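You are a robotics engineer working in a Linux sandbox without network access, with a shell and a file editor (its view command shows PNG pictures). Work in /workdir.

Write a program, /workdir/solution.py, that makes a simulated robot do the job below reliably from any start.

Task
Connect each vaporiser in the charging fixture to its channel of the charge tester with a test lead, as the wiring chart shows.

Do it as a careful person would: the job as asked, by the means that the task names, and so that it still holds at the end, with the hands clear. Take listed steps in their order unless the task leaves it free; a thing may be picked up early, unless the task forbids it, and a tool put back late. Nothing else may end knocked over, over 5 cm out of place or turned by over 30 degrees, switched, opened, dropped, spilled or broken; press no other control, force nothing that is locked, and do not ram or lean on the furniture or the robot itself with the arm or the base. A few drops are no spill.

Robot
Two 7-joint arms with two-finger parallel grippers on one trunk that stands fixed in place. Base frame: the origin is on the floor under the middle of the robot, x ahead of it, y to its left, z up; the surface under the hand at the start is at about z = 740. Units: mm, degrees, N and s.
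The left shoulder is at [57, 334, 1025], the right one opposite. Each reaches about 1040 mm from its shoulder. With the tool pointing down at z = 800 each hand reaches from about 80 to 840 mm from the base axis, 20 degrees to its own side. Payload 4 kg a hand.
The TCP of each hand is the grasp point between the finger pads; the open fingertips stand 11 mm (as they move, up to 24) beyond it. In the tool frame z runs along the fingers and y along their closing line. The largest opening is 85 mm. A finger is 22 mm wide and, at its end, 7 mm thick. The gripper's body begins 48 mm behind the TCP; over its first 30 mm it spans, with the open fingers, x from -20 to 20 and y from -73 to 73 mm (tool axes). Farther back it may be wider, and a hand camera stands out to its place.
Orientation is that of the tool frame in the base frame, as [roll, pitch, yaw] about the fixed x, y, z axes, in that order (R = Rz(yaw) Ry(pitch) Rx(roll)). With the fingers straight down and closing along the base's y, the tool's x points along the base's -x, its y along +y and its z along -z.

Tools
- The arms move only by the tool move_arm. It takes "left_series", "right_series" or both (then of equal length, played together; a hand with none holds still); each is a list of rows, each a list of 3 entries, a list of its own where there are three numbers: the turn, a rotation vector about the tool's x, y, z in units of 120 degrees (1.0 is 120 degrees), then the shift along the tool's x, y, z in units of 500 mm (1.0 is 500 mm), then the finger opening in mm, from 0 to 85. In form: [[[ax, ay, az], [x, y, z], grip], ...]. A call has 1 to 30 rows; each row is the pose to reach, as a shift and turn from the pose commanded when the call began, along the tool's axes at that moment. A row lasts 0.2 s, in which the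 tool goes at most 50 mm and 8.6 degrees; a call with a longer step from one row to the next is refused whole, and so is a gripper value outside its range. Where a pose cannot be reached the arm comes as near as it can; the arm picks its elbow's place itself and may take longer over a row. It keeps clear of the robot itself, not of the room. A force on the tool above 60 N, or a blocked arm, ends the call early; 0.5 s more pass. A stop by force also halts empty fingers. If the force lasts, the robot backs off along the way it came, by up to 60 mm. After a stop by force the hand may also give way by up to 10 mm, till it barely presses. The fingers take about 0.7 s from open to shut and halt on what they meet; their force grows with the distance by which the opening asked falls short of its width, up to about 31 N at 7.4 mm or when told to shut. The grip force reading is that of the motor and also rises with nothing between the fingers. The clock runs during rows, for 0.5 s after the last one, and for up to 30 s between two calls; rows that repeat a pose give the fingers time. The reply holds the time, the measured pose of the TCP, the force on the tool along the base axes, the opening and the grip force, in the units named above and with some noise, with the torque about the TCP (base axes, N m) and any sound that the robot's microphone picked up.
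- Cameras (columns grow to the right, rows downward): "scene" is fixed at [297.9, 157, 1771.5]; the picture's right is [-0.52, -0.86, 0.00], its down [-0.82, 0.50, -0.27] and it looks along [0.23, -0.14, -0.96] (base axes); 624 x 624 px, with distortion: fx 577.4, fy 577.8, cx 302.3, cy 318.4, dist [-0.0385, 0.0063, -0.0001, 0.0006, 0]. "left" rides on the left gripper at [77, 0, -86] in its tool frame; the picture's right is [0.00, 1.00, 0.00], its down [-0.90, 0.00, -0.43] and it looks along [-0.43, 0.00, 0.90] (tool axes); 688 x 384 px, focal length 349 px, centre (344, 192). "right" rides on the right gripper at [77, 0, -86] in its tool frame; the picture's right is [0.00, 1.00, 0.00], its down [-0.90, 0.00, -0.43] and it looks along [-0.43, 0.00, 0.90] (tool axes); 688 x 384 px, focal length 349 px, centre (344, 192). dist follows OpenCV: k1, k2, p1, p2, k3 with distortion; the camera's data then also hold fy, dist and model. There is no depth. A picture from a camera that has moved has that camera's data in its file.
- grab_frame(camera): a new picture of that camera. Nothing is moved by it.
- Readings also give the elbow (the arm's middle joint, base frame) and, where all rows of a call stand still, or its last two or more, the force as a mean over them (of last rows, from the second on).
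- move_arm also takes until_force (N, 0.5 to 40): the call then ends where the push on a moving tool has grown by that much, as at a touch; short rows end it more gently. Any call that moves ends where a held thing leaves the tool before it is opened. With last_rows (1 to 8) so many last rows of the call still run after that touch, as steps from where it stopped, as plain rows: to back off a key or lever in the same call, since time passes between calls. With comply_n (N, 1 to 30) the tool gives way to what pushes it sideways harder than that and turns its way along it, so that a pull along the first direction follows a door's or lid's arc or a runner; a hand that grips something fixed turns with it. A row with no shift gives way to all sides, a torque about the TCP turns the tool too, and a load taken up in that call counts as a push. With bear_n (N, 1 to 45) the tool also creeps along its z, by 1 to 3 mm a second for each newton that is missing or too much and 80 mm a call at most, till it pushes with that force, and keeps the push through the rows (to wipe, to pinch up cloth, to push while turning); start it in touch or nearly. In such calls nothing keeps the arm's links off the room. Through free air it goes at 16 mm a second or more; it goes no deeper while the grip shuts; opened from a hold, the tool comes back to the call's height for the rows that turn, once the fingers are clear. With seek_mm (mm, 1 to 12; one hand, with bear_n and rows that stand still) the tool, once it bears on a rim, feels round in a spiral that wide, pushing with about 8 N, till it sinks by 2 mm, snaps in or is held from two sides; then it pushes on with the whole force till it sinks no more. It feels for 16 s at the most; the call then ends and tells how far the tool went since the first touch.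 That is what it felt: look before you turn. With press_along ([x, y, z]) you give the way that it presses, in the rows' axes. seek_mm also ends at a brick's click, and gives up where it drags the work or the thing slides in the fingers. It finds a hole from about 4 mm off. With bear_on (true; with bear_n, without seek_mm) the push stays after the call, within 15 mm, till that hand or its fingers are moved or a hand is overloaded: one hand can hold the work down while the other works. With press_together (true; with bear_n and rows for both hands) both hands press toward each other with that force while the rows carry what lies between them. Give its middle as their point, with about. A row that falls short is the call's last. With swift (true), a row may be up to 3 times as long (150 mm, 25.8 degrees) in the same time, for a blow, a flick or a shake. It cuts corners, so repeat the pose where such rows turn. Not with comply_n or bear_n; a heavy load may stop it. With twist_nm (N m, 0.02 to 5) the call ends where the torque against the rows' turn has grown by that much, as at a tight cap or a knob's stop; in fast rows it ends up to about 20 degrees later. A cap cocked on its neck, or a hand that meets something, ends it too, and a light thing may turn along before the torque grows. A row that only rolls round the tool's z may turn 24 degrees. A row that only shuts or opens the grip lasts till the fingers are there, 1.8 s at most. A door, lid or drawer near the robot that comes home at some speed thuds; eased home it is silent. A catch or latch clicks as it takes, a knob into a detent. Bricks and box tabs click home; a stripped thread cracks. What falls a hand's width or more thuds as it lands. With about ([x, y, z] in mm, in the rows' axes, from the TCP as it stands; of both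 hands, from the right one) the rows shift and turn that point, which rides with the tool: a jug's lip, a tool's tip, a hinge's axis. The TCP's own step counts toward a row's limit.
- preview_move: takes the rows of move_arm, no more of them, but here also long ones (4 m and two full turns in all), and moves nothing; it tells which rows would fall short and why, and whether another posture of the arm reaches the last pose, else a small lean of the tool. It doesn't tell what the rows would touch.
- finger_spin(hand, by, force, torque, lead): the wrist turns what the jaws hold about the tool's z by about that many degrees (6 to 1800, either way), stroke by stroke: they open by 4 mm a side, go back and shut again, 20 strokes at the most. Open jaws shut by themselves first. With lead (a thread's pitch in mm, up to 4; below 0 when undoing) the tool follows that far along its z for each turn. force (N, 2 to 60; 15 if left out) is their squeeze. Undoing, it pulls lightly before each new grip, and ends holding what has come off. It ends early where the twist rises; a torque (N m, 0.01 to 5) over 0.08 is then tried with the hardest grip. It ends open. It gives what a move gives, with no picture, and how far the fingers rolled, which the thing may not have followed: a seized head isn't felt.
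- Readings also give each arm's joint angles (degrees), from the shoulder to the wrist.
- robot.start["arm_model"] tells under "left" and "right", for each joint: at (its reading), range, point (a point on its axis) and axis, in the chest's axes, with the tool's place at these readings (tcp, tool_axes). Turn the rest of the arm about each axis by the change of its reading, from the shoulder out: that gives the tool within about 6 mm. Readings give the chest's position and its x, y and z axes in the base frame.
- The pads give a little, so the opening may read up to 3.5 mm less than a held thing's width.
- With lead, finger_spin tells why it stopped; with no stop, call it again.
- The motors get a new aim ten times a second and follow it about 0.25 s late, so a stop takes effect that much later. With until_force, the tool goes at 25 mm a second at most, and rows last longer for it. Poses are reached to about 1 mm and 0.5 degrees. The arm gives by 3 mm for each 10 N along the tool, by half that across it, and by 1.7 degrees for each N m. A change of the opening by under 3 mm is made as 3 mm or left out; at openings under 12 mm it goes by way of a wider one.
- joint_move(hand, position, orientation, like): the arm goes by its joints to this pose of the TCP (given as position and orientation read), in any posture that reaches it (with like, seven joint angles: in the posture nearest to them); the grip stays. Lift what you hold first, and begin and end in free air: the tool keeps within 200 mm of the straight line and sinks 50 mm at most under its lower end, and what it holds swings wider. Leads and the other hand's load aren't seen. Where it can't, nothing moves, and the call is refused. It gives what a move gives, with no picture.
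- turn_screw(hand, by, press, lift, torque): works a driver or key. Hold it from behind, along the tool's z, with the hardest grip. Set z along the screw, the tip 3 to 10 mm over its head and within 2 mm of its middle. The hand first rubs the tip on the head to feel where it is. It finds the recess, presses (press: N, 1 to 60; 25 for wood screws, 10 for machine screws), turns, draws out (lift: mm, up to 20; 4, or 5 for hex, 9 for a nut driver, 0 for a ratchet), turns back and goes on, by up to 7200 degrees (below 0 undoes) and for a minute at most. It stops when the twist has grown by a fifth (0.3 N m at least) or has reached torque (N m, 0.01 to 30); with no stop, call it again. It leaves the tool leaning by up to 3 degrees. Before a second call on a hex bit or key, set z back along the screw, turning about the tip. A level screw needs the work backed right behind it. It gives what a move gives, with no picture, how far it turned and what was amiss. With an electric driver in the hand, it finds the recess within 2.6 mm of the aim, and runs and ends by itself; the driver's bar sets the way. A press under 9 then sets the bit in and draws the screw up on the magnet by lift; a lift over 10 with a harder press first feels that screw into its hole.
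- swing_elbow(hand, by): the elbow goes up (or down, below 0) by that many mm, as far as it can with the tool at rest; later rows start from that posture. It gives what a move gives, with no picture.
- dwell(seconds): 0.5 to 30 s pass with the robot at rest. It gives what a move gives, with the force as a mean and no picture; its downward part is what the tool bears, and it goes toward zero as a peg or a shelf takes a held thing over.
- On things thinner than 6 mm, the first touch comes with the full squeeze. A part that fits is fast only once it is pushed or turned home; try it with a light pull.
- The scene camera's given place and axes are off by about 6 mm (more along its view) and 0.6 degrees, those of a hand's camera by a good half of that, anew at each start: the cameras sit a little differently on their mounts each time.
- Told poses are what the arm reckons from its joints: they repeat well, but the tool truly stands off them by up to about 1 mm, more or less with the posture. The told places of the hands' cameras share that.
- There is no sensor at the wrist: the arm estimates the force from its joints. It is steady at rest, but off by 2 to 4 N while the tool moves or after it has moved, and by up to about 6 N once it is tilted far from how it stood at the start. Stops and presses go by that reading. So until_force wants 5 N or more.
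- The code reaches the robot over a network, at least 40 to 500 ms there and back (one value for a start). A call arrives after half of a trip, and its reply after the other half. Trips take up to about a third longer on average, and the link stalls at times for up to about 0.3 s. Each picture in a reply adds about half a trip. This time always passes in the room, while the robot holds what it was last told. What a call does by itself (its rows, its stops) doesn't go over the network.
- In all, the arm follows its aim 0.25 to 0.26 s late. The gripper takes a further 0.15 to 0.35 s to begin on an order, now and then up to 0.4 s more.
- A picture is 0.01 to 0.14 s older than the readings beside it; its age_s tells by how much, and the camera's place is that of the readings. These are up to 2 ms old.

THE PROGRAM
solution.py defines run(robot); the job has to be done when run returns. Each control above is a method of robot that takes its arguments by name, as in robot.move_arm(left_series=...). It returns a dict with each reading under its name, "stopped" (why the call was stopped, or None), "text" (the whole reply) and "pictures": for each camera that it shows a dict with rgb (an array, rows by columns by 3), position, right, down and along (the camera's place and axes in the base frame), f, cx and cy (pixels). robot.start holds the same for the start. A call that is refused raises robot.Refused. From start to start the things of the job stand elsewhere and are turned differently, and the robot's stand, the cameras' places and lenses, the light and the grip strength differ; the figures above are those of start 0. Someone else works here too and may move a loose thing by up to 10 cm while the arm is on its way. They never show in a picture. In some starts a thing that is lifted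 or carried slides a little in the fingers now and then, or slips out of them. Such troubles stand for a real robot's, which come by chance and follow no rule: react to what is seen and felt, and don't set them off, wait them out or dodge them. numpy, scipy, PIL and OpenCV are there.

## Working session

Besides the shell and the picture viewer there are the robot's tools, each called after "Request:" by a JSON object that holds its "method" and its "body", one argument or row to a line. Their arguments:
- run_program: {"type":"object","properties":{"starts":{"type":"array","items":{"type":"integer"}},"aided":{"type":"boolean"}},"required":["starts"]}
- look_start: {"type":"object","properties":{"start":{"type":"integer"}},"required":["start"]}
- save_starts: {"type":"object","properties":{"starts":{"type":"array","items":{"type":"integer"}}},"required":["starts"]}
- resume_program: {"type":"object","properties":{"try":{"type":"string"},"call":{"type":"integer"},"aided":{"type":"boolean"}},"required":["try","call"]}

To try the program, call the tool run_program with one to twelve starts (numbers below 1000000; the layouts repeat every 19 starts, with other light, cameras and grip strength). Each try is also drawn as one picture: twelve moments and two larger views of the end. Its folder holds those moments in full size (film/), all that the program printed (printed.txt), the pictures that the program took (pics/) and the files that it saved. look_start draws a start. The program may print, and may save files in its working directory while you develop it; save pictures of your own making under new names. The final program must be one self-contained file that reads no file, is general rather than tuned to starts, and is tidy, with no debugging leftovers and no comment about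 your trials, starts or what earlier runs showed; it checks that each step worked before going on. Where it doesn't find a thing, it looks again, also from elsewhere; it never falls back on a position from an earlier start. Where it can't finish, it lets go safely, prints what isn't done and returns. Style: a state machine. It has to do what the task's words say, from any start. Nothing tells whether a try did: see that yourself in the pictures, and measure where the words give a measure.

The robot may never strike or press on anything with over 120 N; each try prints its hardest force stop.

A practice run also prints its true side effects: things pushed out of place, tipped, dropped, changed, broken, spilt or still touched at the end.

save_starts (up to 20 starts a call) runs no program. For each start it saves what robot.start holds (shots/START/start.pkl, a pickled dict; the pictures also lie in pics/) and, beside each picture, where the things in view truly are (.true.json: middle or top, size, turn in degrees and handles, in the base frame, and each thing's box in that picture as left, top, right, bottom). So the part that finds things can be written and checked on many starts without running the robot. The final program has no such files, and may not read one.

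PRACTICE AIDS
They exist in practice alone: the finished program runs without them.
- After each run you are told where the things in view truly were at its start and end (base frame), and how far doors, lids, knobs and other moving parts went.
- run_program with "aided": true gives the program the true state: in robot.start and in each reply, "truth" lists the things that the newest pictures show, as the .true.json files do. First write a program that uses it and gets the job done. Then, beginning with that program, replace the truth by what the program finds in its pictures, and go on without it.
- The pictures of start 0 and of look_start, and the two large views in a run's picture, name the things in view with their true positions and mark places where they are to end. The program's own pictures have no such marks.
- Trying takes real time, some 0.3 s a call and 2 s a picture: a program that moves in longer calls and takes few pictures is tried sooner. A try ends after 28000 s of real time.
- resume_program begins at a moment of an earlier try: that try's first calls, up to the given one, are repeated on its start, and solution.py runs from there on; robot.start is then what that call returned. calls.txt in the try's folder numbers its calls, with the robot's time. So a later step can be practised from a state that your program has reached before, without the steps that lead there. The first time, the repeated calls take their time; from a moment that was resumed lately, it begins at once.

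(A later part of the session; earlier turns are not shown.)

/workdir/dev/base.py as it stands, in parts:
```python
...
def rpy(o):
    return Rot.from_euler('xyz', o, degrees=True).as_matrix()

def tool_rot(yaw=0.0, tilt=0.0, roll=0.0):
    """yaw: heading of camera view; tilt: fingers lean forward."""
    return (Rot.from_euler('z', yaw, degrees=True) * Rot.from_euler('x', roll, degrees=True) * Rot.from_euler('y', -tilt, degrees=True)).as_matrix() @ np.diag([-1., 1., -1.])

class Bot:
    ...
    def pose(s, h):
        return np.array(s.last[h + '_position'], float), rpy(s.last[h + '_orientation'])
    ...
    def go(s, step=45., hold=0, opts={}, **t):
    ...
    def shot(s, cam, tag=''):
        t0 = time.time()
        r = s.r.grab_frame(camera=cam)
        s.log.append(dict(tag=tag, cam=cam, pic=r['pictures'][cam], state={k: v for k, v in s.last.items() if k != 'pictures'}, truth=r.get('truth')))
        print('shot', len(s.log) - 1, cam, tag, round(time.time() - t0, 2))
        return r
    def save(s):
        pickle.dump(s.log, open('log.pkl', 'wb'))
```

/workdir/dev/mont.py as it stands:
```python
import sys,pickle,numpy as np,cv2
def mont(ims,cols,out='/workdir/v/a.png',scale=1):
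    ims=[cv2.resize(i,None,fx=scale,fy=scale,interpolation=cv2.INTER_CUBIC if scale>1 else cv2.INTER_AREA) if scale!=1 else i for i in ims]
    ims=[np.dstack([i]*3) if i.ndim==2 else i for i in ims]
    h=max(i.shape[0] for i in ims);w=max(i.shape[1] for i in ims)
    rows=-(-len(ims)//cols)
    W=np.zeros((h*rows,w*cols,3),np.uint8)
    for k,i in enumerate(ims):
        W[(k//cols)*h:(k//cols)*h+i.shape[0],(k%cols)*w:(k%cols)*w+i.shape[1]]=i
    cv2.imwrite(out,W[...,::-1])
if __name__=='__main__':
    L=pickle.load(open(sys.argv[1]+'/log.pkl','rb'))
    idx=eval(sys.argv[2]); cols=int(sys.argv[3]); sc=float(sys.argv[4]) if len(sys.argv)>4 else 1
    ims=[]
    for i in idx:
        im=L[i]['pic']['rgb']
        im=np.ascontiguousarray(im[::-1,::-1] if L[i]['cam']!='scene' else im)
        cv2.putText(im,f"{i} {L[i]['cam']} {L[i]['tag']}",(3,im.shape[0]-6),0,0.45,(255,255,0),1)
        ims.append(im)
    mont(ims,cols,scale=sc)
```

View /workdir/v/b.png

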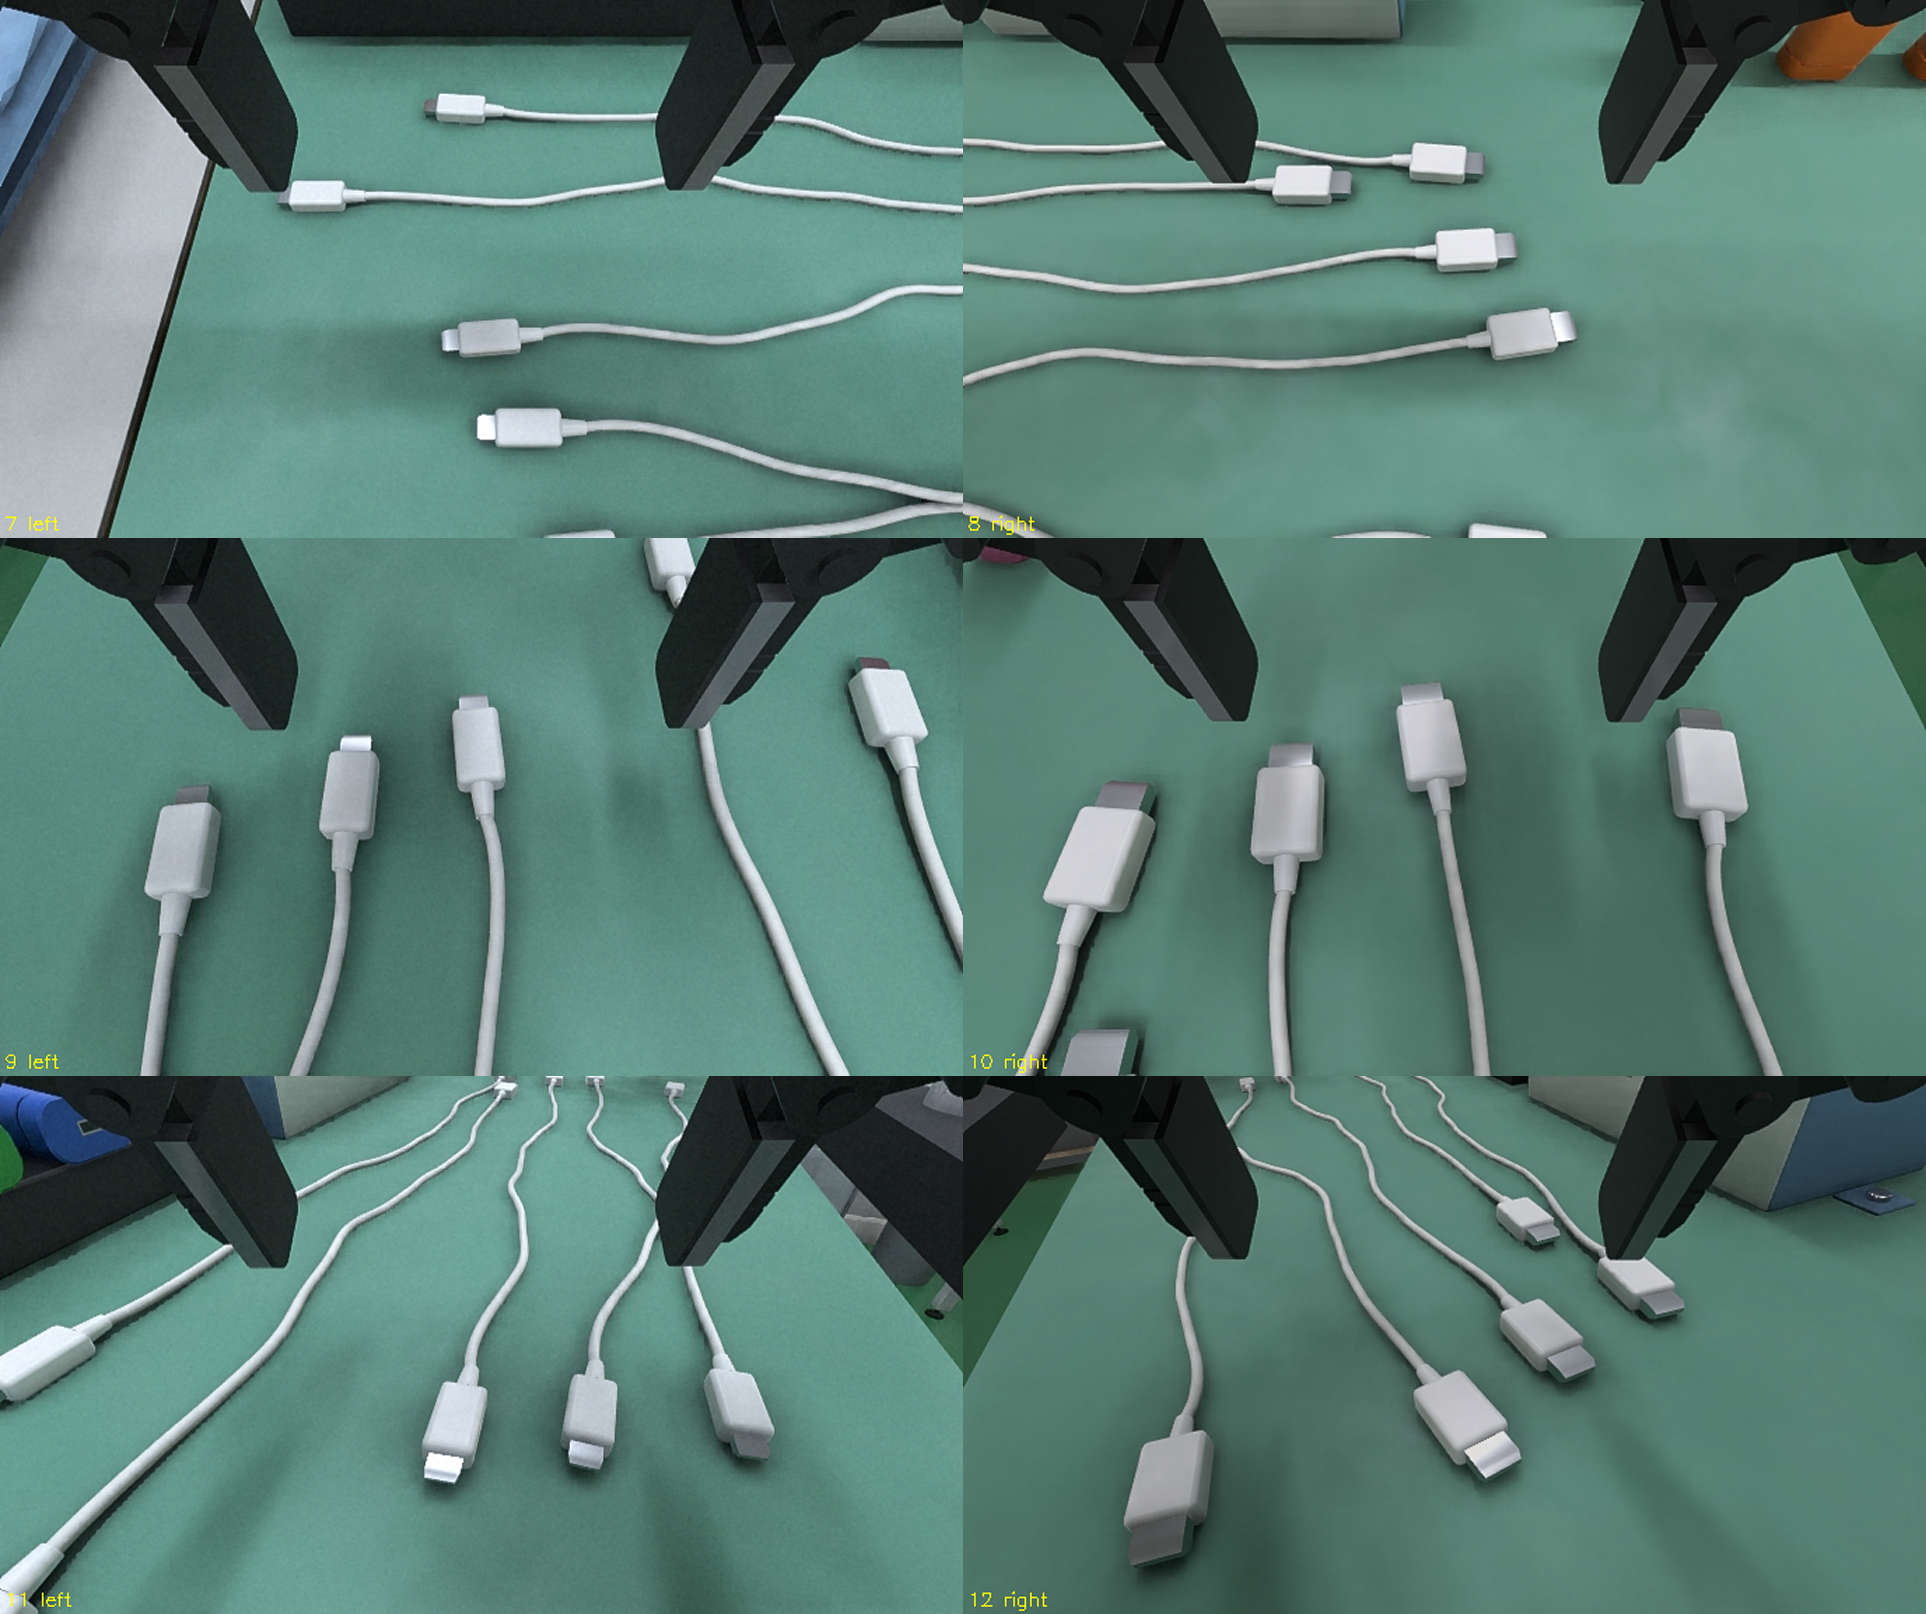

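View /workdir/v/a.png

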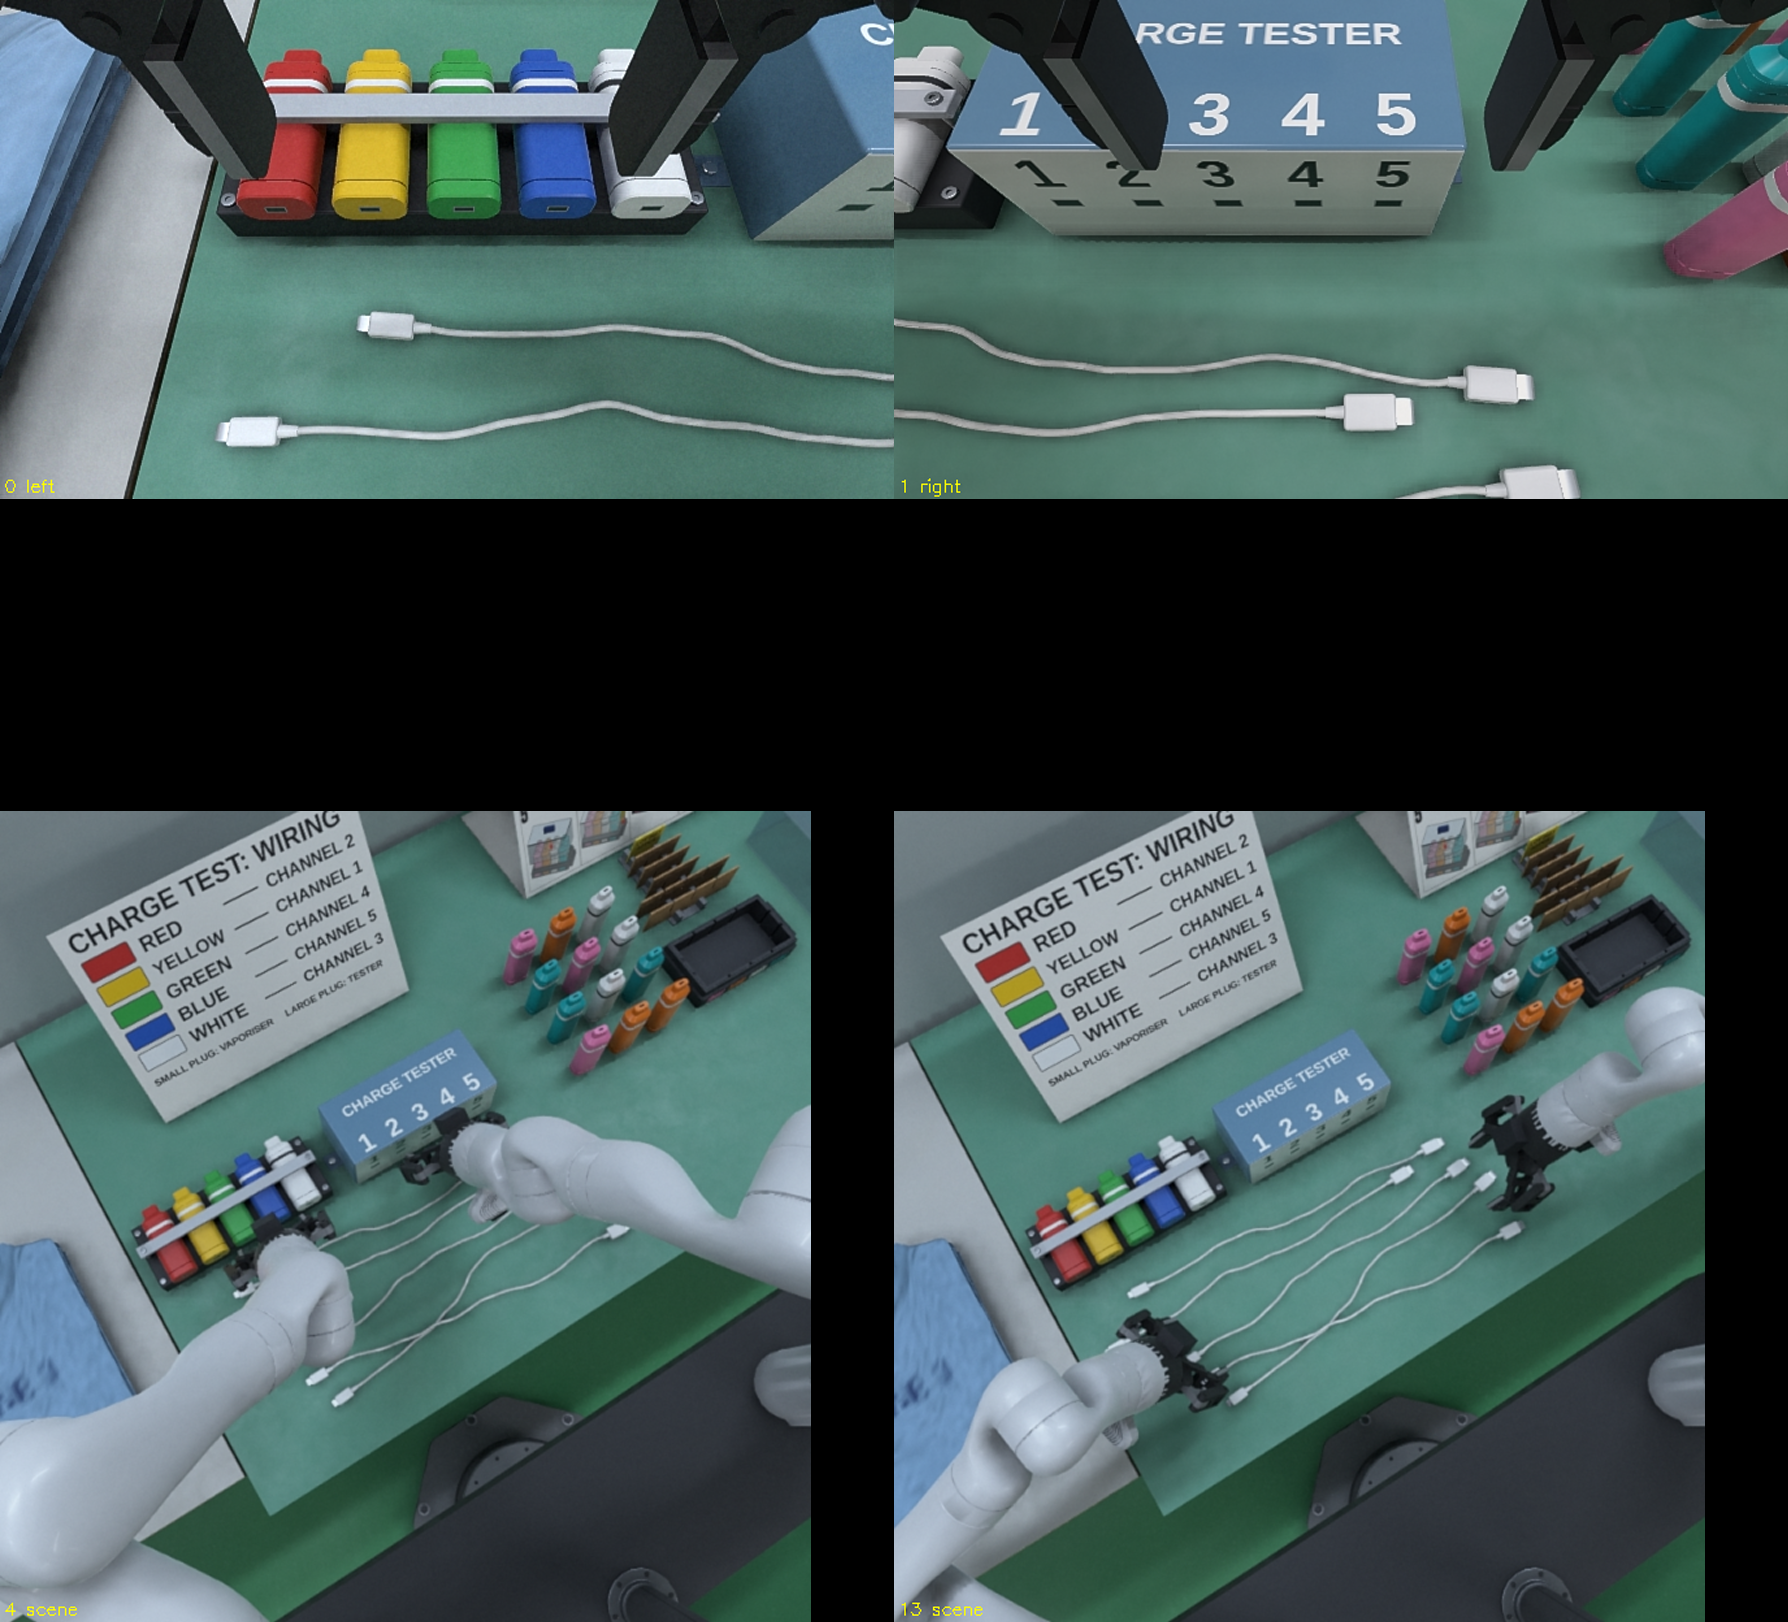

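```bash
cd /workdir; cat > dev/geo.py <<'EOF'
import numpy as np, cv2, pickle
from mont import mont
def axes(p): return np.array([p['right'],p['down'],p['along']],float)
def proj(p,X):
    c=(np.asarray(X,float)-p['position'])@axes(p).T
    x=c[...,0]/c[...,2];y=c[...,1]/c[...,2]
    if 'dist' in p:
        k1,k2,p1,p2,k3=p['dist'];r2=x*x+y*y;g=1+k1*r2+k2*r2**2+k3*r2**3
        x,y=x*g+2*p1*x*y+p2*(r2+2*x*x),y*g+p1*(r2+2*y*y)+2*p2*x*y
    return np.stack([p['cx']+p['f']*x,p['cy']+p.get('fy',p['f'])*y],-1)
def ray(p,uv):
    uv=np.asarray(uv,float)
    d=np.stack([(uv[...,0]-p['cx'])/p['f'],(uv[...,1]-p['cy'])/p['f'],np.ones(uv.shape[:-1])],-1)@axes(p)
    return d/np.linalg.norm(d,axis=-1,keepdims=True)
def hit(p,uv,ax,val):
    d=ray(p,uv);t=(val-p['position'][ax])/d[...,ax]
    return p['position']+d*t[...,None]
def tri(obs):
    A=np.zeros((3,3));b=np.zeros(3)
    for p,uv in obs:
        d=ray(p,uv);M=np.eye(3)-np.outer(d,d);A+=M;b+=M@p['position']
    return np.linalg.solve(A,b)
def rect(p,o,u,v,nu,nv):
    g=np.asarray(o,float)+np.arange(nu)[None,:,None]*np.asarray(u,float)+np.arange(nv)[:,None,None]*np.asarray(v,float)
    m=proj(p,g).astype(np.float32)
    return cv2.remap(p['rgb'],m[...,0],m[...,1],cv2.INTER_CUBIC)
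def grid(im,step,col=(255,255,0)):
    im=im.copy()
    for i in range(0,im.shape[1],step): im[:6,i]=col; im[::step,i]=col
    for i in range(0,im.shape[0],step): im[i,:6]=col
    return im
EOF
cd dev; python3 -c "
from geo import *
L=pickle.load(open('../runs/003_start0/log.pkl','rb'))
P=[l['pic'] for l in L]
def raw(x,y,s,ox=0,oy=0): return np.array([687-((x-ox+.5)/s-.5),383-((y-oy+.5)/s-.5)])
g=tri([(P[2],raw(381,177,1.45)),(P[5],raw(368,708,1.45,0,557)),(P[0],raw(462,208,1.3))]);print('green',g)
g=tri([(P[2],raw(559,176,1.45)),(P[5],raw(569,708,1.45,0,557)),(P[0],raw(557,208,1.3))]);print('blue',g)
g=tri([(P[2],raw(204,178,1.45)),(P[5],raw(168,709,1.45,0,557)),(P[0],raw(370,209,1.3))]);print('yellow',g)
print('3',tri([(P[3],raw(1467,171,1.45,998)),(P[6],raw(1466,696,1.45,998,557)),(P[1],raw(1228,203,1.3,894))]))
print('1',tri([(P[3],raw(1171,168,1.45,998)),(P[6],raw(1135,695,1.45,998,557)),(P[1],raw(1066,203,1.3,894))]))
print('5',tri([(P[3],raw(1764,172,1.45,998)),(P[6],raw(1797,698,1.45,998,557)),(P[1],raw(1388,204,1.3,894))]))
print('bl',tri([(P[3],raw(1127,278,1.45,998)),(P[6],raw(1066,838,1.45,998,557)),(P[1],raw(1054,234,1.3,894))]))
print('br',tri([(P[3],raw(1819,283,1.45,998)),(P[6],raw(1868,840,1.45,998,557)),(P[1],raw(1432,234,1.3,894))]))
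for l in L[:2]:
    from base import rpy
    h=l['cam'];R=rpy(l['state'][h+'_orientation']);p=np.array(l['state'][h+'_position'])
    print(R.T@(l['pic']['position']-p),axes(l['pic'])@R)
"

```

```text
green [605.26851046 193.1646592  780.25265804]
blue [605.65090047 142.66443032 780.24157569]
yellow [603.8505799  242.17668434 780.43644914]
3 [606.39088173 -92.43940251 781.31694803]
1 [607.12279046  -7.66693163 781.457473  ]
5 [ 605.42116099 -176.31760478  781.32153927]
bl [609.2618726   22.36280095 741.73972989]
br [ 607.88645662 -206.72383285  741.91959501]
[ 76.95242473   0.6        -87.26582566] [[ 1.97730769e-04  1.00000000e+00  1.30034709e-03]
 [-9.01646389e-01  8.00000000e-04 -4.32574328e-01]
 [-4.32574328e-01 -1.10000000e-03  9.01646389e-01]]
[ 77.50134977  -0.51810251 -86.73103455] [[-3.05832898e-04  1.00000740e+00  7.44268753e-04]
 [-9.01603375e-01  1.07372898e-04 -4.32550290e-01]
 [-4.32549968e-01 -8.74690869e-04  9.01595458e-01]]
```

```bash
cd /workdir/dev; python3 -c "
from geo import *
from base import rpy,Rot
np.set_printoptions(precision=2,suppress=True)
L=pickle.load(open('../runs/003_start0/log.pkl','rb'))
N=np.array([[0,1,0],[-0.9016,0,-0.4325],[-0.4325,0,0.9016]])
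for l in L:
    h=l['cam']
    if h=='scene':continue
    R=rpy(l['state'][h+'_orientation']);p=np.array(l['state'][h+'_position'])
    print(h,R.T@(l['pic']['position']-p),Rot.from_matrix(N.T@axes(l['pic'])@R).as_rotvec(degrees=True),l['pic']['age_s'])
for s in range(10):
    d=pickle.load(open(f'../shots/{s}/start.pkl','rb'))
    for h in ['left','right']:
        R=rpy(d[h+'_orientation']);p=np.array(d[h+'_position'])
        print(s,h,R.T@(d['pictures'][h]['position']-p),Rot.from_matrix(N.T@axes(d['pictures'][h])@R).as_rotvec(degrees=True))
ims=[pickle.load(open(f'../shots/{s}/start.pkl','rb'))['pictures']['left']['rgb'][230:384,120:570][::-1,::-1] for s in range(12)]
mont(ims,3,scale=1.4)
print(L[0]['truth'])
"

```

```text
left [ 76.95   0.6  -87.27] [-0.08  0.    0.01] 0.038
right [ 77.5   -0.52 -86.73] [-0.05  0.   -0.02] 0.031
left [ 76.6    0.72 -87.15] [-0.07 -0.16 -0.02] 0.045
right [ 77.44  -0.17 -86.15] [-0.07 -0.04 -0.  ] 0.039
left [ 76.18   0.7  -86.51] [-0.02 -0.07  0.01] 0.056
right [ 77.22  -0.95 -86.41] [-0.02 -0.09  0.02] 0.05
left [ 76.69   0.52 -87.27] [-0.04 -0.14 -0.02] 0.044
right [ 77.    -0.26 -86.1 ] [ 0.01 -0.13 -0.06] 0.048
left [ 75.7    0.27 -87.5 ] [-0.09 -0.17 -0.15] 0.033
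right [ 75.9   -0.18 -86.5 ] [ 0.05 -0.12  0.1 ] 0.039
left [ 76.58   0.23 -87.54] [ 0.01 -0.31 -0.1 ] 0.049
right [ 77.33  -0.05 -86.71] [-0.   -0.16 -0.01] 0.033
0 left [ 77.     0.55 -87.  ] [-0.02 -0.07  0.  ]
0 right [ 77.15  -0.82 -86.37] [-0.   -0.11  0.02]
1 left [ 77.1   0.7 -87.1] [ 0.06 -0.15 -0.07]
1 right [ 77.2  -0.8 -86.4] [ 0.05 -0.16 -0.1 ]
2 left [ 76.25   0.61 -87.03] [-0.08 -0.18  0.04]
2 right [ 77.65  -0.14 -85.94] [ 0.01 -0.14  0.09]
3 left [ 77.2   0.4 -87.2] [ 0.04 -0.12 -0.01]
3 right [ 76.35  -0.9  -86.23] [ 0.03 -0.17 -0.09]
4 left [ 77.2   -0.02 -86.7 ] [ 0.01 -0.16  0.  ]
4 right [ 76.4  -0.3 -86.3] [-0.03 -0.19  0.01]
5 left [ 77.   -0.7 -86.9] [-0.02 -0.06  0.08]
5 right [ 76.3   0.2 -86.1] [0.   0.01 0.03]
6 left [ 76.75   0.93 -87.33] [-0.07 -0.13 -0.04]
6 right [ 77.5  -0.5 -86.4] [-0.08 -0.12  0.01]
7 left [ 75.95   0.33 -86.83] [ 0.13 -0.09  0.02]
7 right [ 77.45   0.13 -86.66] [ 0.06 -0.05 -0.03]
8 left [ 76.55   0.5  -86.93] [ 0.08 -0.13  0.13]
8 right [ 77.5  -0.4 -86.5] [ 0.07 -0.09  0.07]
9 left [ 75.85  -0.42 -87.47] [ 0.03 -0.24 -0.13]
9 right [ 77.15   0.5  -86.43] [ 0.09 -0.26 -0.06]
[{'name': 'test lead', 'centre': [401.0, -39.0, 742.0], 'corners': [[364.0, 166.0, 744.0], [431.0, -245.0, 744.0], [431.0, -245.0, 744.0], [364.0, 166.0, 744.0]], 'top_z': 744.0}, {'name': 'small plug', 'centre': [362.0, 185.0, 744.0], 'size': [13.0, 8.0, 40.0], 'yaw': 5.0, 'tilt': 90, 'foot_top_z': [740.0, 748.0]}, {'name': 'large plug', 'centre': [435.0, -266.0, 744.0], 'size': [17.0, 9.0, 44.0], 'yaw': -171.0, 'tilt': 90, 'foot_top_z': [740.0, 749.0]}, {'name': 'test lead', 'centre': [374.0, -27.0, 743.0], 'corners': [[359.0, -236.0, 744.0], [359.0, -236.0, 744.0], [403.0, 182.0, 744.0], [403.0, 182.0, 744.0]], 'top_z': 745.0}, {'name': 'small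 plug', 'centre': [403.0, 200.0, 744.0], 'size': [13.0, 8.0, 40.0], 'yaw': 0.0, 'tilt': 90, 'foot_top_z': [740.0, 748.0]}, {'name': 'large plug', 'centre': [357.0, -256.0, 744.0], 'size': [17.0, 9.0, 44.0], 'yaw': 174.0, 'tilt': 90, 'foot_top_z': [740.0, 749.0]}, {'name': 'test lead', 'centre': [454.0, -14.0, 742.0], 'corners': [[438.0, 196.0, 744.0], [471.0, -223.0, 744.0], [471.0, -223.0, 744.0], [438.0, 196.0, 744.0]], 'top_z': 744.0}, {'name': 'small plug', 'centre': [437.0, 214.0, 744.0], 'size': [13.0, 8.0, 40.0], 'yaw': 4.0, 'tilt': 90, 'foot_top_z': [740.0, 748.0]}, {'name': 'large plug', 'centre': [473.0, -244.0, 744.0], 'size': [17.0, 9.0, 44.0], 'yaw': -176.0, 'tilt': 90, 'foot_top_z': [740.0, 749.0]}, {'name': 'test lead', 'centre': [505.0, 62.0, 742.0], 'corners': [[504.0, 272.0, 744.0], [506.0, -148.0, 744.0], [506.0, -148.0, 744.0], [504.0, 272.0, 744.0]], 'top_z': 744.0}, {'name': 'small plug', 'centre': [504.0, 291.0, 744.0], 'size': [13.0, 8.0, 40.0], 'yaw': 0.0, 'tilt': 90, 'foot_top_z': [740.0, 748.0]}, {'name': 'large plug', 'centre': [506.0, -169.0, 744.0], 'size': [17.0, 9.0, 44.0], 'yaw': -180.0, 'tilt': 90, 'foot_top_z': [740.0, 749.0]}, {'name': 'test lead', 'centre': [538.0, -1.0, 742.0], 'corners': [[521.0, -210.0, 744.0], [521.0, -210.0, 744.0], [554.0, 208.0, 744.0], [554.0, 208.0, 744.0]], 'top_z': 744.0}, {'name': 'small plug', 'centre': [556.0, 227.0, 744.0], 'size': [13.0, 8.0, 40.0], 'yaw': -5.0, 'tilt': 90, 'foot_top_z': [740.0, 748.0]}, {'name': 'large plug', 'centre': [519.0, -231.0, 744.0], 'size': [17.0, 9.0, 44.0], 'yaw': 175.0, 'tilt': 90, 'foot_top_z': [740.0, 749.0]}, {'name': 'pink vaporiser', 'centre': [592.0, -365.0, 795.0], 'size': [38.0, 24.0, 109.0], 'yaw': -96.0, 'tilt': 0, 'foot_top_z': [740.0, 849.0]}]
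```

View /workdir/v/a.png

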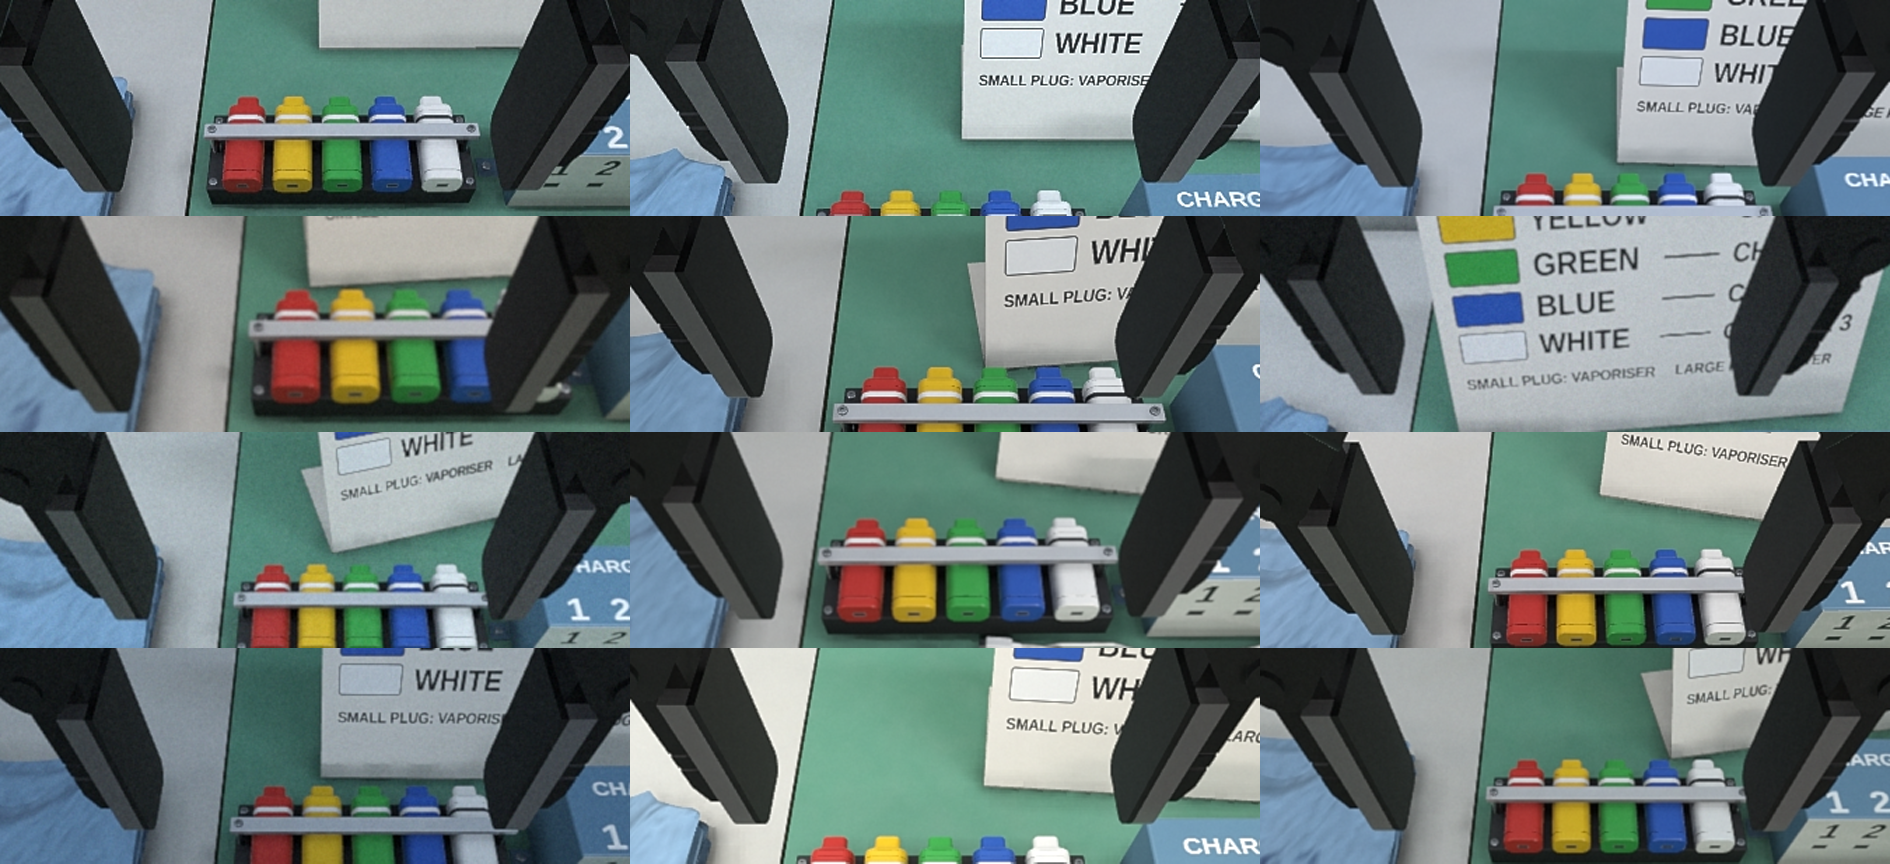

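```bash
cd /workdir/dev; python3 -c "
from geo import *
L=pickle.load(open('../runs/003_start0/log.pkl','rb'))
P=[l['pic'] for l in L]
s=0.1
ims=[grid(rect(P[7],(403+15,200+30,747),(0,-s,0),(-s,0,0),600,300),50),grid(rect(P[8],(435+15,-266+30,748),(0,-s,0),(-s,0,0),600,300),50),
grid(rect(P[9],(437+15,214+30,747),(0,-s,0),(-s,0,0),600,300),50),grid(rect(P[10],(435+15,-266+30,748),(0,-s,0),(-s,0,0),600,300),50),
grid(rect(P[5],(605,193+30,795),(0,-s,0),(0,0,-s),600,300),50),grid(rect(P[6],(606,-92+30,796),(0,-s,0),(0,0,-s),600,300),50)]
mont(ims,2,scale=1.5)
"
cd ..; cat dev/base.py > solution.py; cat >> solution.py <<'EOF'

def hd(y): return np.array([math.cos(math.radians(y)), math.sin(math.radians(y)), 0])
def run(robot):
    b = Bot(robot)
    S = np.array([556, 227, 765.]); L = np.array([519, -231, 765.])
    S = S + hd(85) * 0; L = L - hd(265) * 1
    up = np.array([0, 0, 1.])
    b.go(left=(S + 60 * up, tool_rot(85), 30), right=(L + 60 * up, tool_rot(-95), 32))
    b.shot('left'); b.shot('right')
    b.go(left=(S + 6 * up, tool_rot(85)), right=(L + 6 * up, tool_rot(-95)), hold=2)
    b.shot('left'); b.shot('right')
    r = b.go(left=(S - 8 * up, tool_rot(85)), step=1.5, opts=dict(until_force=6)); print(r['text'][:200])
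    p, R = b.pose('left'); b.go(left=(p + 2.0 * up, tool_rot(85)), hold=1)
    r = b.go(right=(L - 8 * up, tool_rot(-95)), step=1.5, opts=dict(until_force=6))
    p, R = b.pose('right'); b.go(right=(p + 2.0 * up, tool_rot(-95)), hold=1)
    b.shot('left'); b.shot('right')
    b.go(left=(*b.pose('left'), 0), right=(*b.pose('right'), 0), hold=3)
    b.shot('left'); b.shot('right')
    b.go(left=(S + 50 * up + [0, -10, 0], tool_rot(85)), right=(L + 50 * up + [0, 10, 0], tool_rot(-95)), step=15)
    b.shot('left'); b.shot('right')
    b.go(left=([560, 243, 801], tool_rot(0)), right=([555, -50, 801], tool_rot(0)), step=20)
    b.shot('left'); b.shot('right'); b.shot('scene')
    b.go(left=([578, 243, 800], tool_rot(0)), right=([575, -50, 800], tool_rot(0)), step=20)
    b.shot('left'); b.shot('right')
    b.save()
EOF
```

```text
(no output)
```

View /workdir/v/a.png

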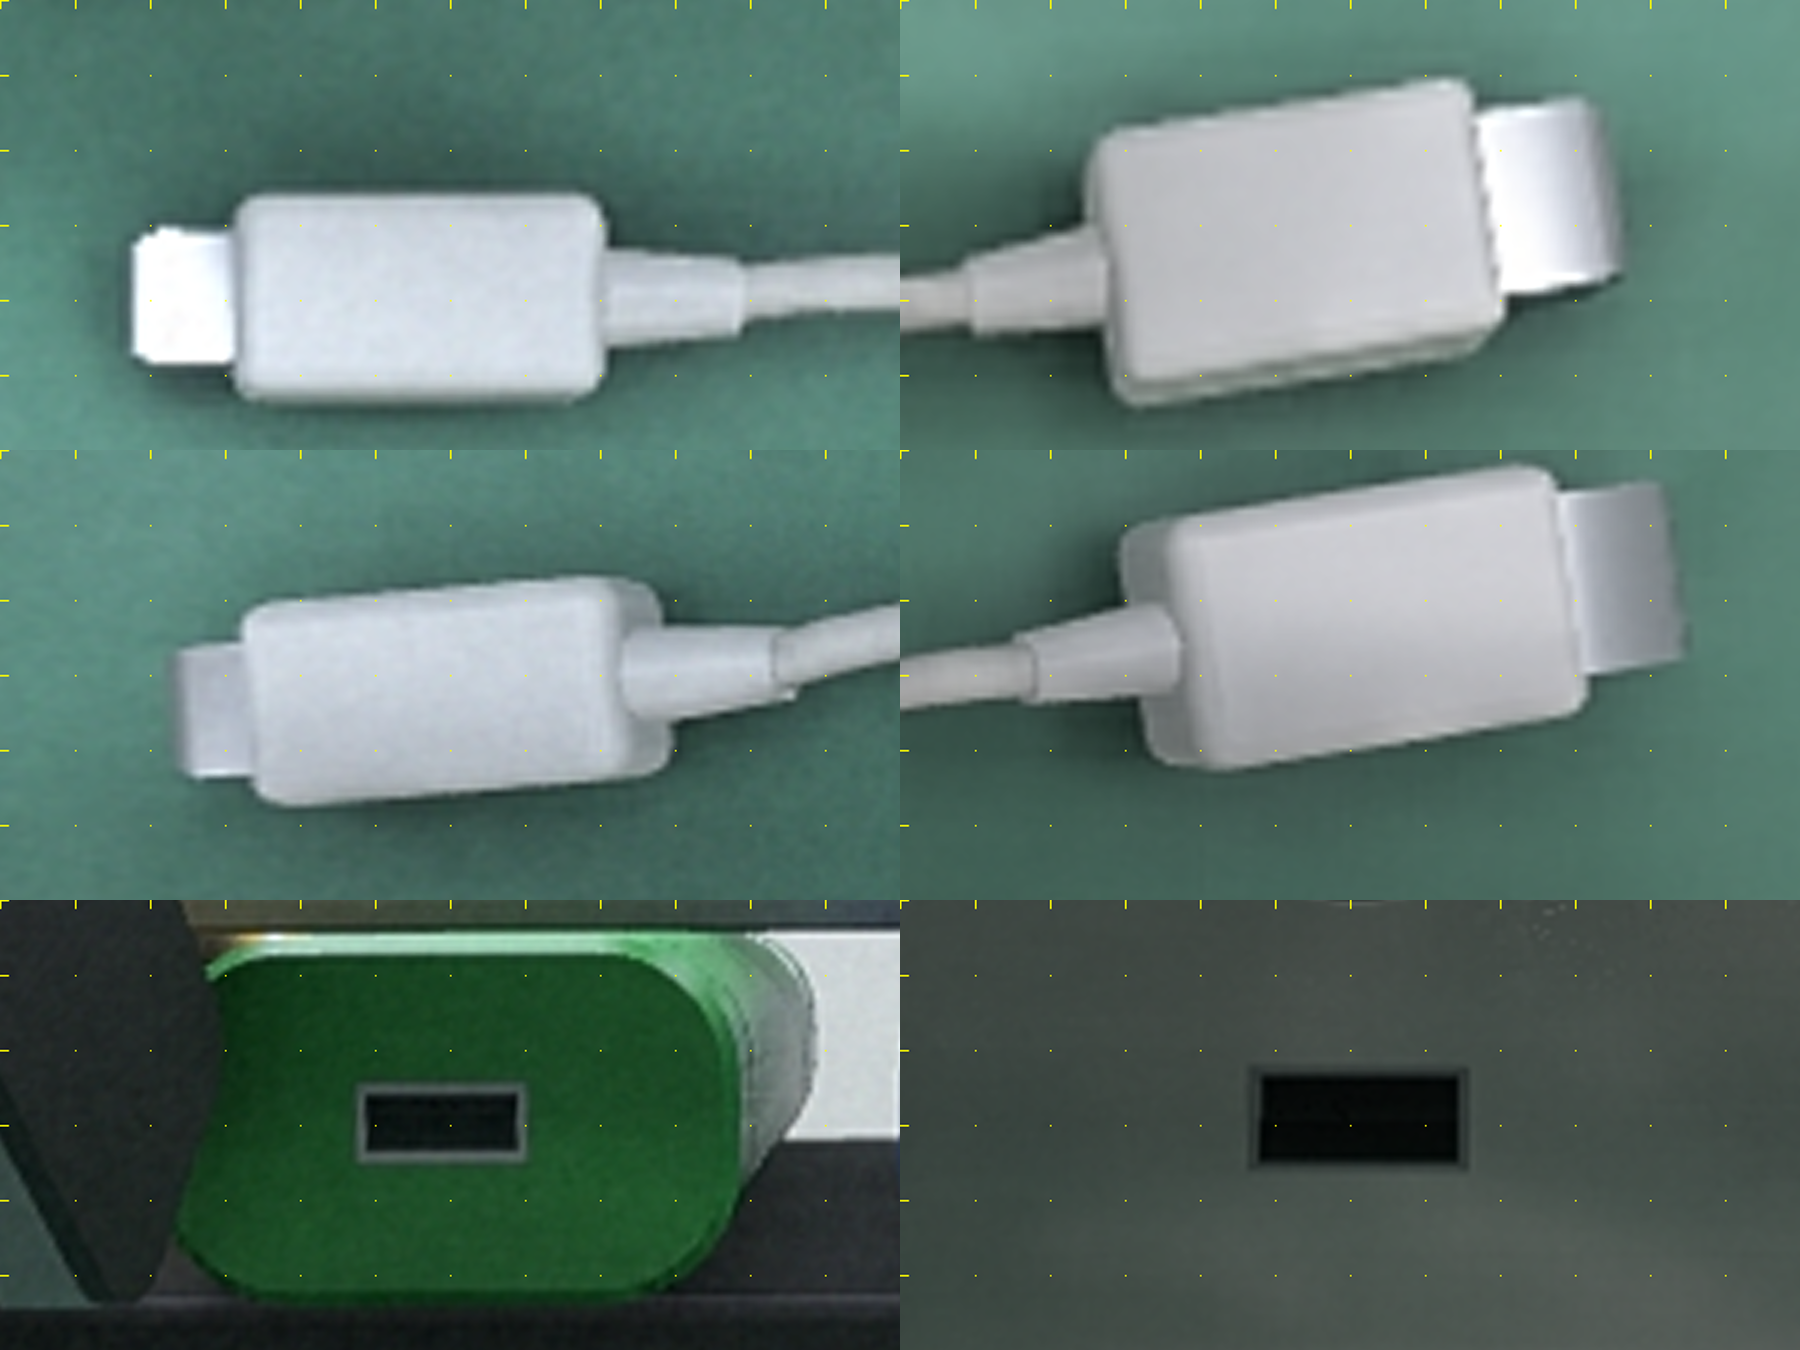

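Request:
{"method": "run_program", "body": {
  "starts": [0],
  "aided": true
}}

```text
start 0: the program ran to its end; ended at 25 s after 25 calls; force stops 0; side effects: test lead a is still touched; test lead b is still touched; picture: runs/004_start0/film.png
truly, at the start (base frame, mm): test lead middle [401.0, -39.0, 742.0]; small plug middle [362.0, 185.0, 744.0], turned 5.0 degrees; large plug middle [435.0, -266.0, 744.0], turned -171.0 degrees; test lead middle [374.0, -27.0, 743.0]; small plug middle [403.0, 200.0, 744.0], turned 0.0 degrees; large plug middle [357.0, -256.0, 744.0], turned 174.0 degrees; test lead middle [454.0, -14.0, 742.0]; small plug middle [437.0, 214.0, 744.0], turned 4.0 degrees; large plug middle [473.0, -244.0, 744.0], turned -176.0 degrees; test lead middle [505.0, 62.0, 742.0]; small plug middle [504.0, 291.0, 744.0], turned 0.0 degrees; large plug middle [506.0, -169.0, 744.0], turned -180.0 degrees; test lead middle [538.0, -1.0, 742.0]; small plug middle [556.0, 227.0, 744.0], turned -5.0 degrees; large plug middle [519.0, -231.0, 744.0], turned 175.0 degrees; pink vaporiser middle [592.0, -365.0, 795.0], turned -96.0 degrees
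truly, at the end (base frame, mm): test lead middle [401.0, -39.0, 742.0]; small plug middle [362.0, 185.0, 744.0], turned 5.0 degrees; large plug middle [435.0, -266.0, 744.0], turned -171.0 degrees; test lead middle [374.0, -27.0, 743.0]; small plug middle [403.0, 200.0, 744.0], turned 0.0 degrees; large plug middle [357.0, -256.0, 744.0], turned 174.0 degrees; test lead middle [454.0, -14.0, 742.0]; small plug middle [437.0, 214.0, 744.0], turned 4.0 degrees; large plug middle [473.0, -244.0, 744.0], turned -176.0 degrees; test lead middle [501.0, 62.0, 742.0]; small plug middle [504.0, 291.0, 744.0], turned 0.0 degrees; large plug middle [506.0, -169.0, 744.0], turned -180.0 degrees; test lead middle [483.0, 101.0, 758.0]; small plug middle [579.0, 243.0, 779.0], turned -90.0 degrees; large plug middle [576.0, -49.0, 780.0], turned -90.0 degrees; folded work shirt middle [616.0, 558.0, 769.0], turned -89.0 degrees
orce on the tool changed by as much as was asked; the commanded pose now lies on the row's line, as far along as the tool got 8.4
    left [555.5 227.2 763.2] [-0.5  0.2  6.2] [0.11 0.09 0.  ] [1.4, 0.4, 0.6] 29.7 0.2 [-9.3, 52.8, -35.8, 92.7, 39.2, 47.7, 52.1]
clock: 8.4
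left_position: [555.5, 227.2, 763.2]
left_orientation: [179.9, 0.1, -95.0]
left_wrist_force: [1.4, 0.4, 0.6]
left_torque: [-0.05, 0.18, -0.06]
left_gripper_width: 29.7
left_grasp_force: 0.2
move 1 0.64 [] None 9.5
    left [555.7 227.1 765.5] [ 0.2 -0.1  0.3] [-0. -0. -0.] [2.1, -0.2, -0.3] 29.7 0.0 [-9.4, 52.7, -35.9, 92.7, 39.0, 47.9, 52.2]
move 10 1.56 [] stopped in row 10 (right hand): the force on the tool changed by as much as was asked; the commanded pose now lies on the row's line, as far along as the tool got 12.2
    right [ 519.6 -230.1  763. ] [ 0.51 -0.1   6.  ] [-0.09  0.11  0.1 ] [0.6, -1.6, 3.0] 32.5 0.0 [10.2, 43.7, -3.0, 101.2, 3.6, 35.2, 69.8]
move 1 0.96 [] None 13.3
    right [ 519.2 -230.3  765.3] [-0.4 -0.2  0.3] [-0.1   0.01  0.1 ] [2.5, 0.2, 1.1] 32.5 0.1 [10.2, 43.4, -3.0, 101.3, 3.6, 35.5, 69.8]
shot 4 left  0.49
shot 5 right  0.53
move 1 1.99 [] None 15.8
    left [555.6 227.1 765.4] [0. 0. 0.] [ 0.09 -0.11 -0.  ] [2.0, -0.5, -0.1] 12.9 30.6 [-9.4, 52.7, -35.9, 92.7, 39.0, 47.9, 52.2]
    right [ 519.1 -230.3  765.2] [-0.1  0.  -0.1] [0. 0. 0.] [0.7, 0.4, 1.3] 16.8 30.9 [10.2, 43.4, -3.0, 101.3, 3.6, 35.5, 69.8]
shot 6 left  0.64
shot 7 right  0.7
move 4 3.81 [] None 18.3
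    left [555.9 216.5 814.8] [-0.1 -0.5 -0.2] [-0.  -0.  -0.1] [1.4, -0.4, -1.5] 12.9 30.6 [-9.6, 48.5, -38.7, 90.5, 35.4, 53.9, 53.9]
    right [ 518.8 -220.2  815.2] [-0.29 -0.2   0.2 ] [ 0.19 -0.12 -0.2 ] [0.2, -2.0, 0.3] 16.8 30.7 [10.7, 38.1, -3.8, 99.5, 3.2, 42.4, 68.8]
shot 8 left  0.99
shot 9 right  0.68
move 12 9.44 [] None 22.0
    left [559.6 243.6 800.5] [-0.4  0.6 -0.5] [-0.3  0.1  0.3] [0.6, 1.3, 0.0] 13.2 30.8 [-21.1, 57.8, -57.0, 91.1, 53.3, 61.7, 129.0]
    right [555.  -50.5 799.9] [ 0.  -0.5 -1.1] [-0.   0.2  0.1] [-1.9, -0.7, 1.5] 17.1 30.5 [15.2, 52.7, -27.2, 77.2, 25.7, 56.3, 132.7]
shot 10 left  0.92
shot 11 right  0.85
shot 12 scene  1.01
move 2 2.75 [] None 24.0
    left [578.3 242.5 799.9] [ 0.3 -0.5 -0.1] [ 0.2 -0.2 -0.1] [1.5, 1.0, -0.1] 13.2 30.9 [-19.6, 59.0, -56.4, 87.2, 53.3, 63.4, 131.0]
    right [574.4 -50.  800.4] [-0.6  0.   0.4] [-0.1 -0.2 -0. ] [-0.4, -0.8, 0.1] 17.1 30.3 [15.2, 54.4, -27.0, 73.0, 25.9, 58.4, 134.0]
shot 13 left  0.85
shot 14 right  0.63
```

```bash
cd /workdir; grep -v '^shot' runs/004_start0/printed.txt | head -12; python3 dev/mont.py runs/004_start0 "[0,1,4,5,6,7,8,9]" 2 1.3; cp v/a.png v/b.png;  python3 dev/mont.py runs/004_start0 "[10,11,13,14]" 2 1.45
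```

```text
move 12 1.87 [] None 3.0
    left [557.  227.4 824.8] [ 1.   0.4 -0.2] [-0.3   0.03  0.3 ] [1.6, -0.9, 0.3] 29.7 0.1 [-11.0, 47.3, -38.6, 90.4, 33.9, 54.5, 56.0]
    right [ 518.6 -229.6  824.4] [-0.49  0.4  -0.6 ] [-0.1   0.01  0.1 ] [-0.8, -0.5, 1.5] 32.5 0.0 [10.0, 37.0, -3.3, 99.3, 3.0, 43.8, 70.3]
move 2 0.96 [] None 5.2
    left [555.4 227.3 770.8] [-0.6  0.3 -0.2] [ 0.29 -0.13 -0.3 ] [0.3, 0.5, 0.3] 29.7 0.2 [-9.4, 52.0, -36.2, 92.7, 39.0, 48.5, 52.3]
    right [ 519.9 -230.3  771.7] [ 0.81 -0.3   0.7 ] [-0.09  0.11  0.1 ] [-0.3, -2.1, 2.3] 32.5 0.1 [10.1, 42.7, -3.0, 101.0, 3.5, 36.4, 70.0]
move 10 1.57 [] stopped in row 10 (left hand): the force on the tool changed by as much as was asked; the commanded pose now lies on the row's line, as far along as the tool got 8.4
    left [555.5 227.2 763.2] [-0.5  0.2  6.2] [0.11 0.09 0.  ] [1.4, 0.4, 0.6] 29.7 0.2 [-9.3, 52.8, -35.8, 92.7, 39.2, 47.7, 52.1]
clock: 8.4
left_position: [555.5, 227.2, 763.2]
left_orientation: [179.9, 0.1, -95.0]
left_wrist_force: [1.4, 0.4, 0.6]
```

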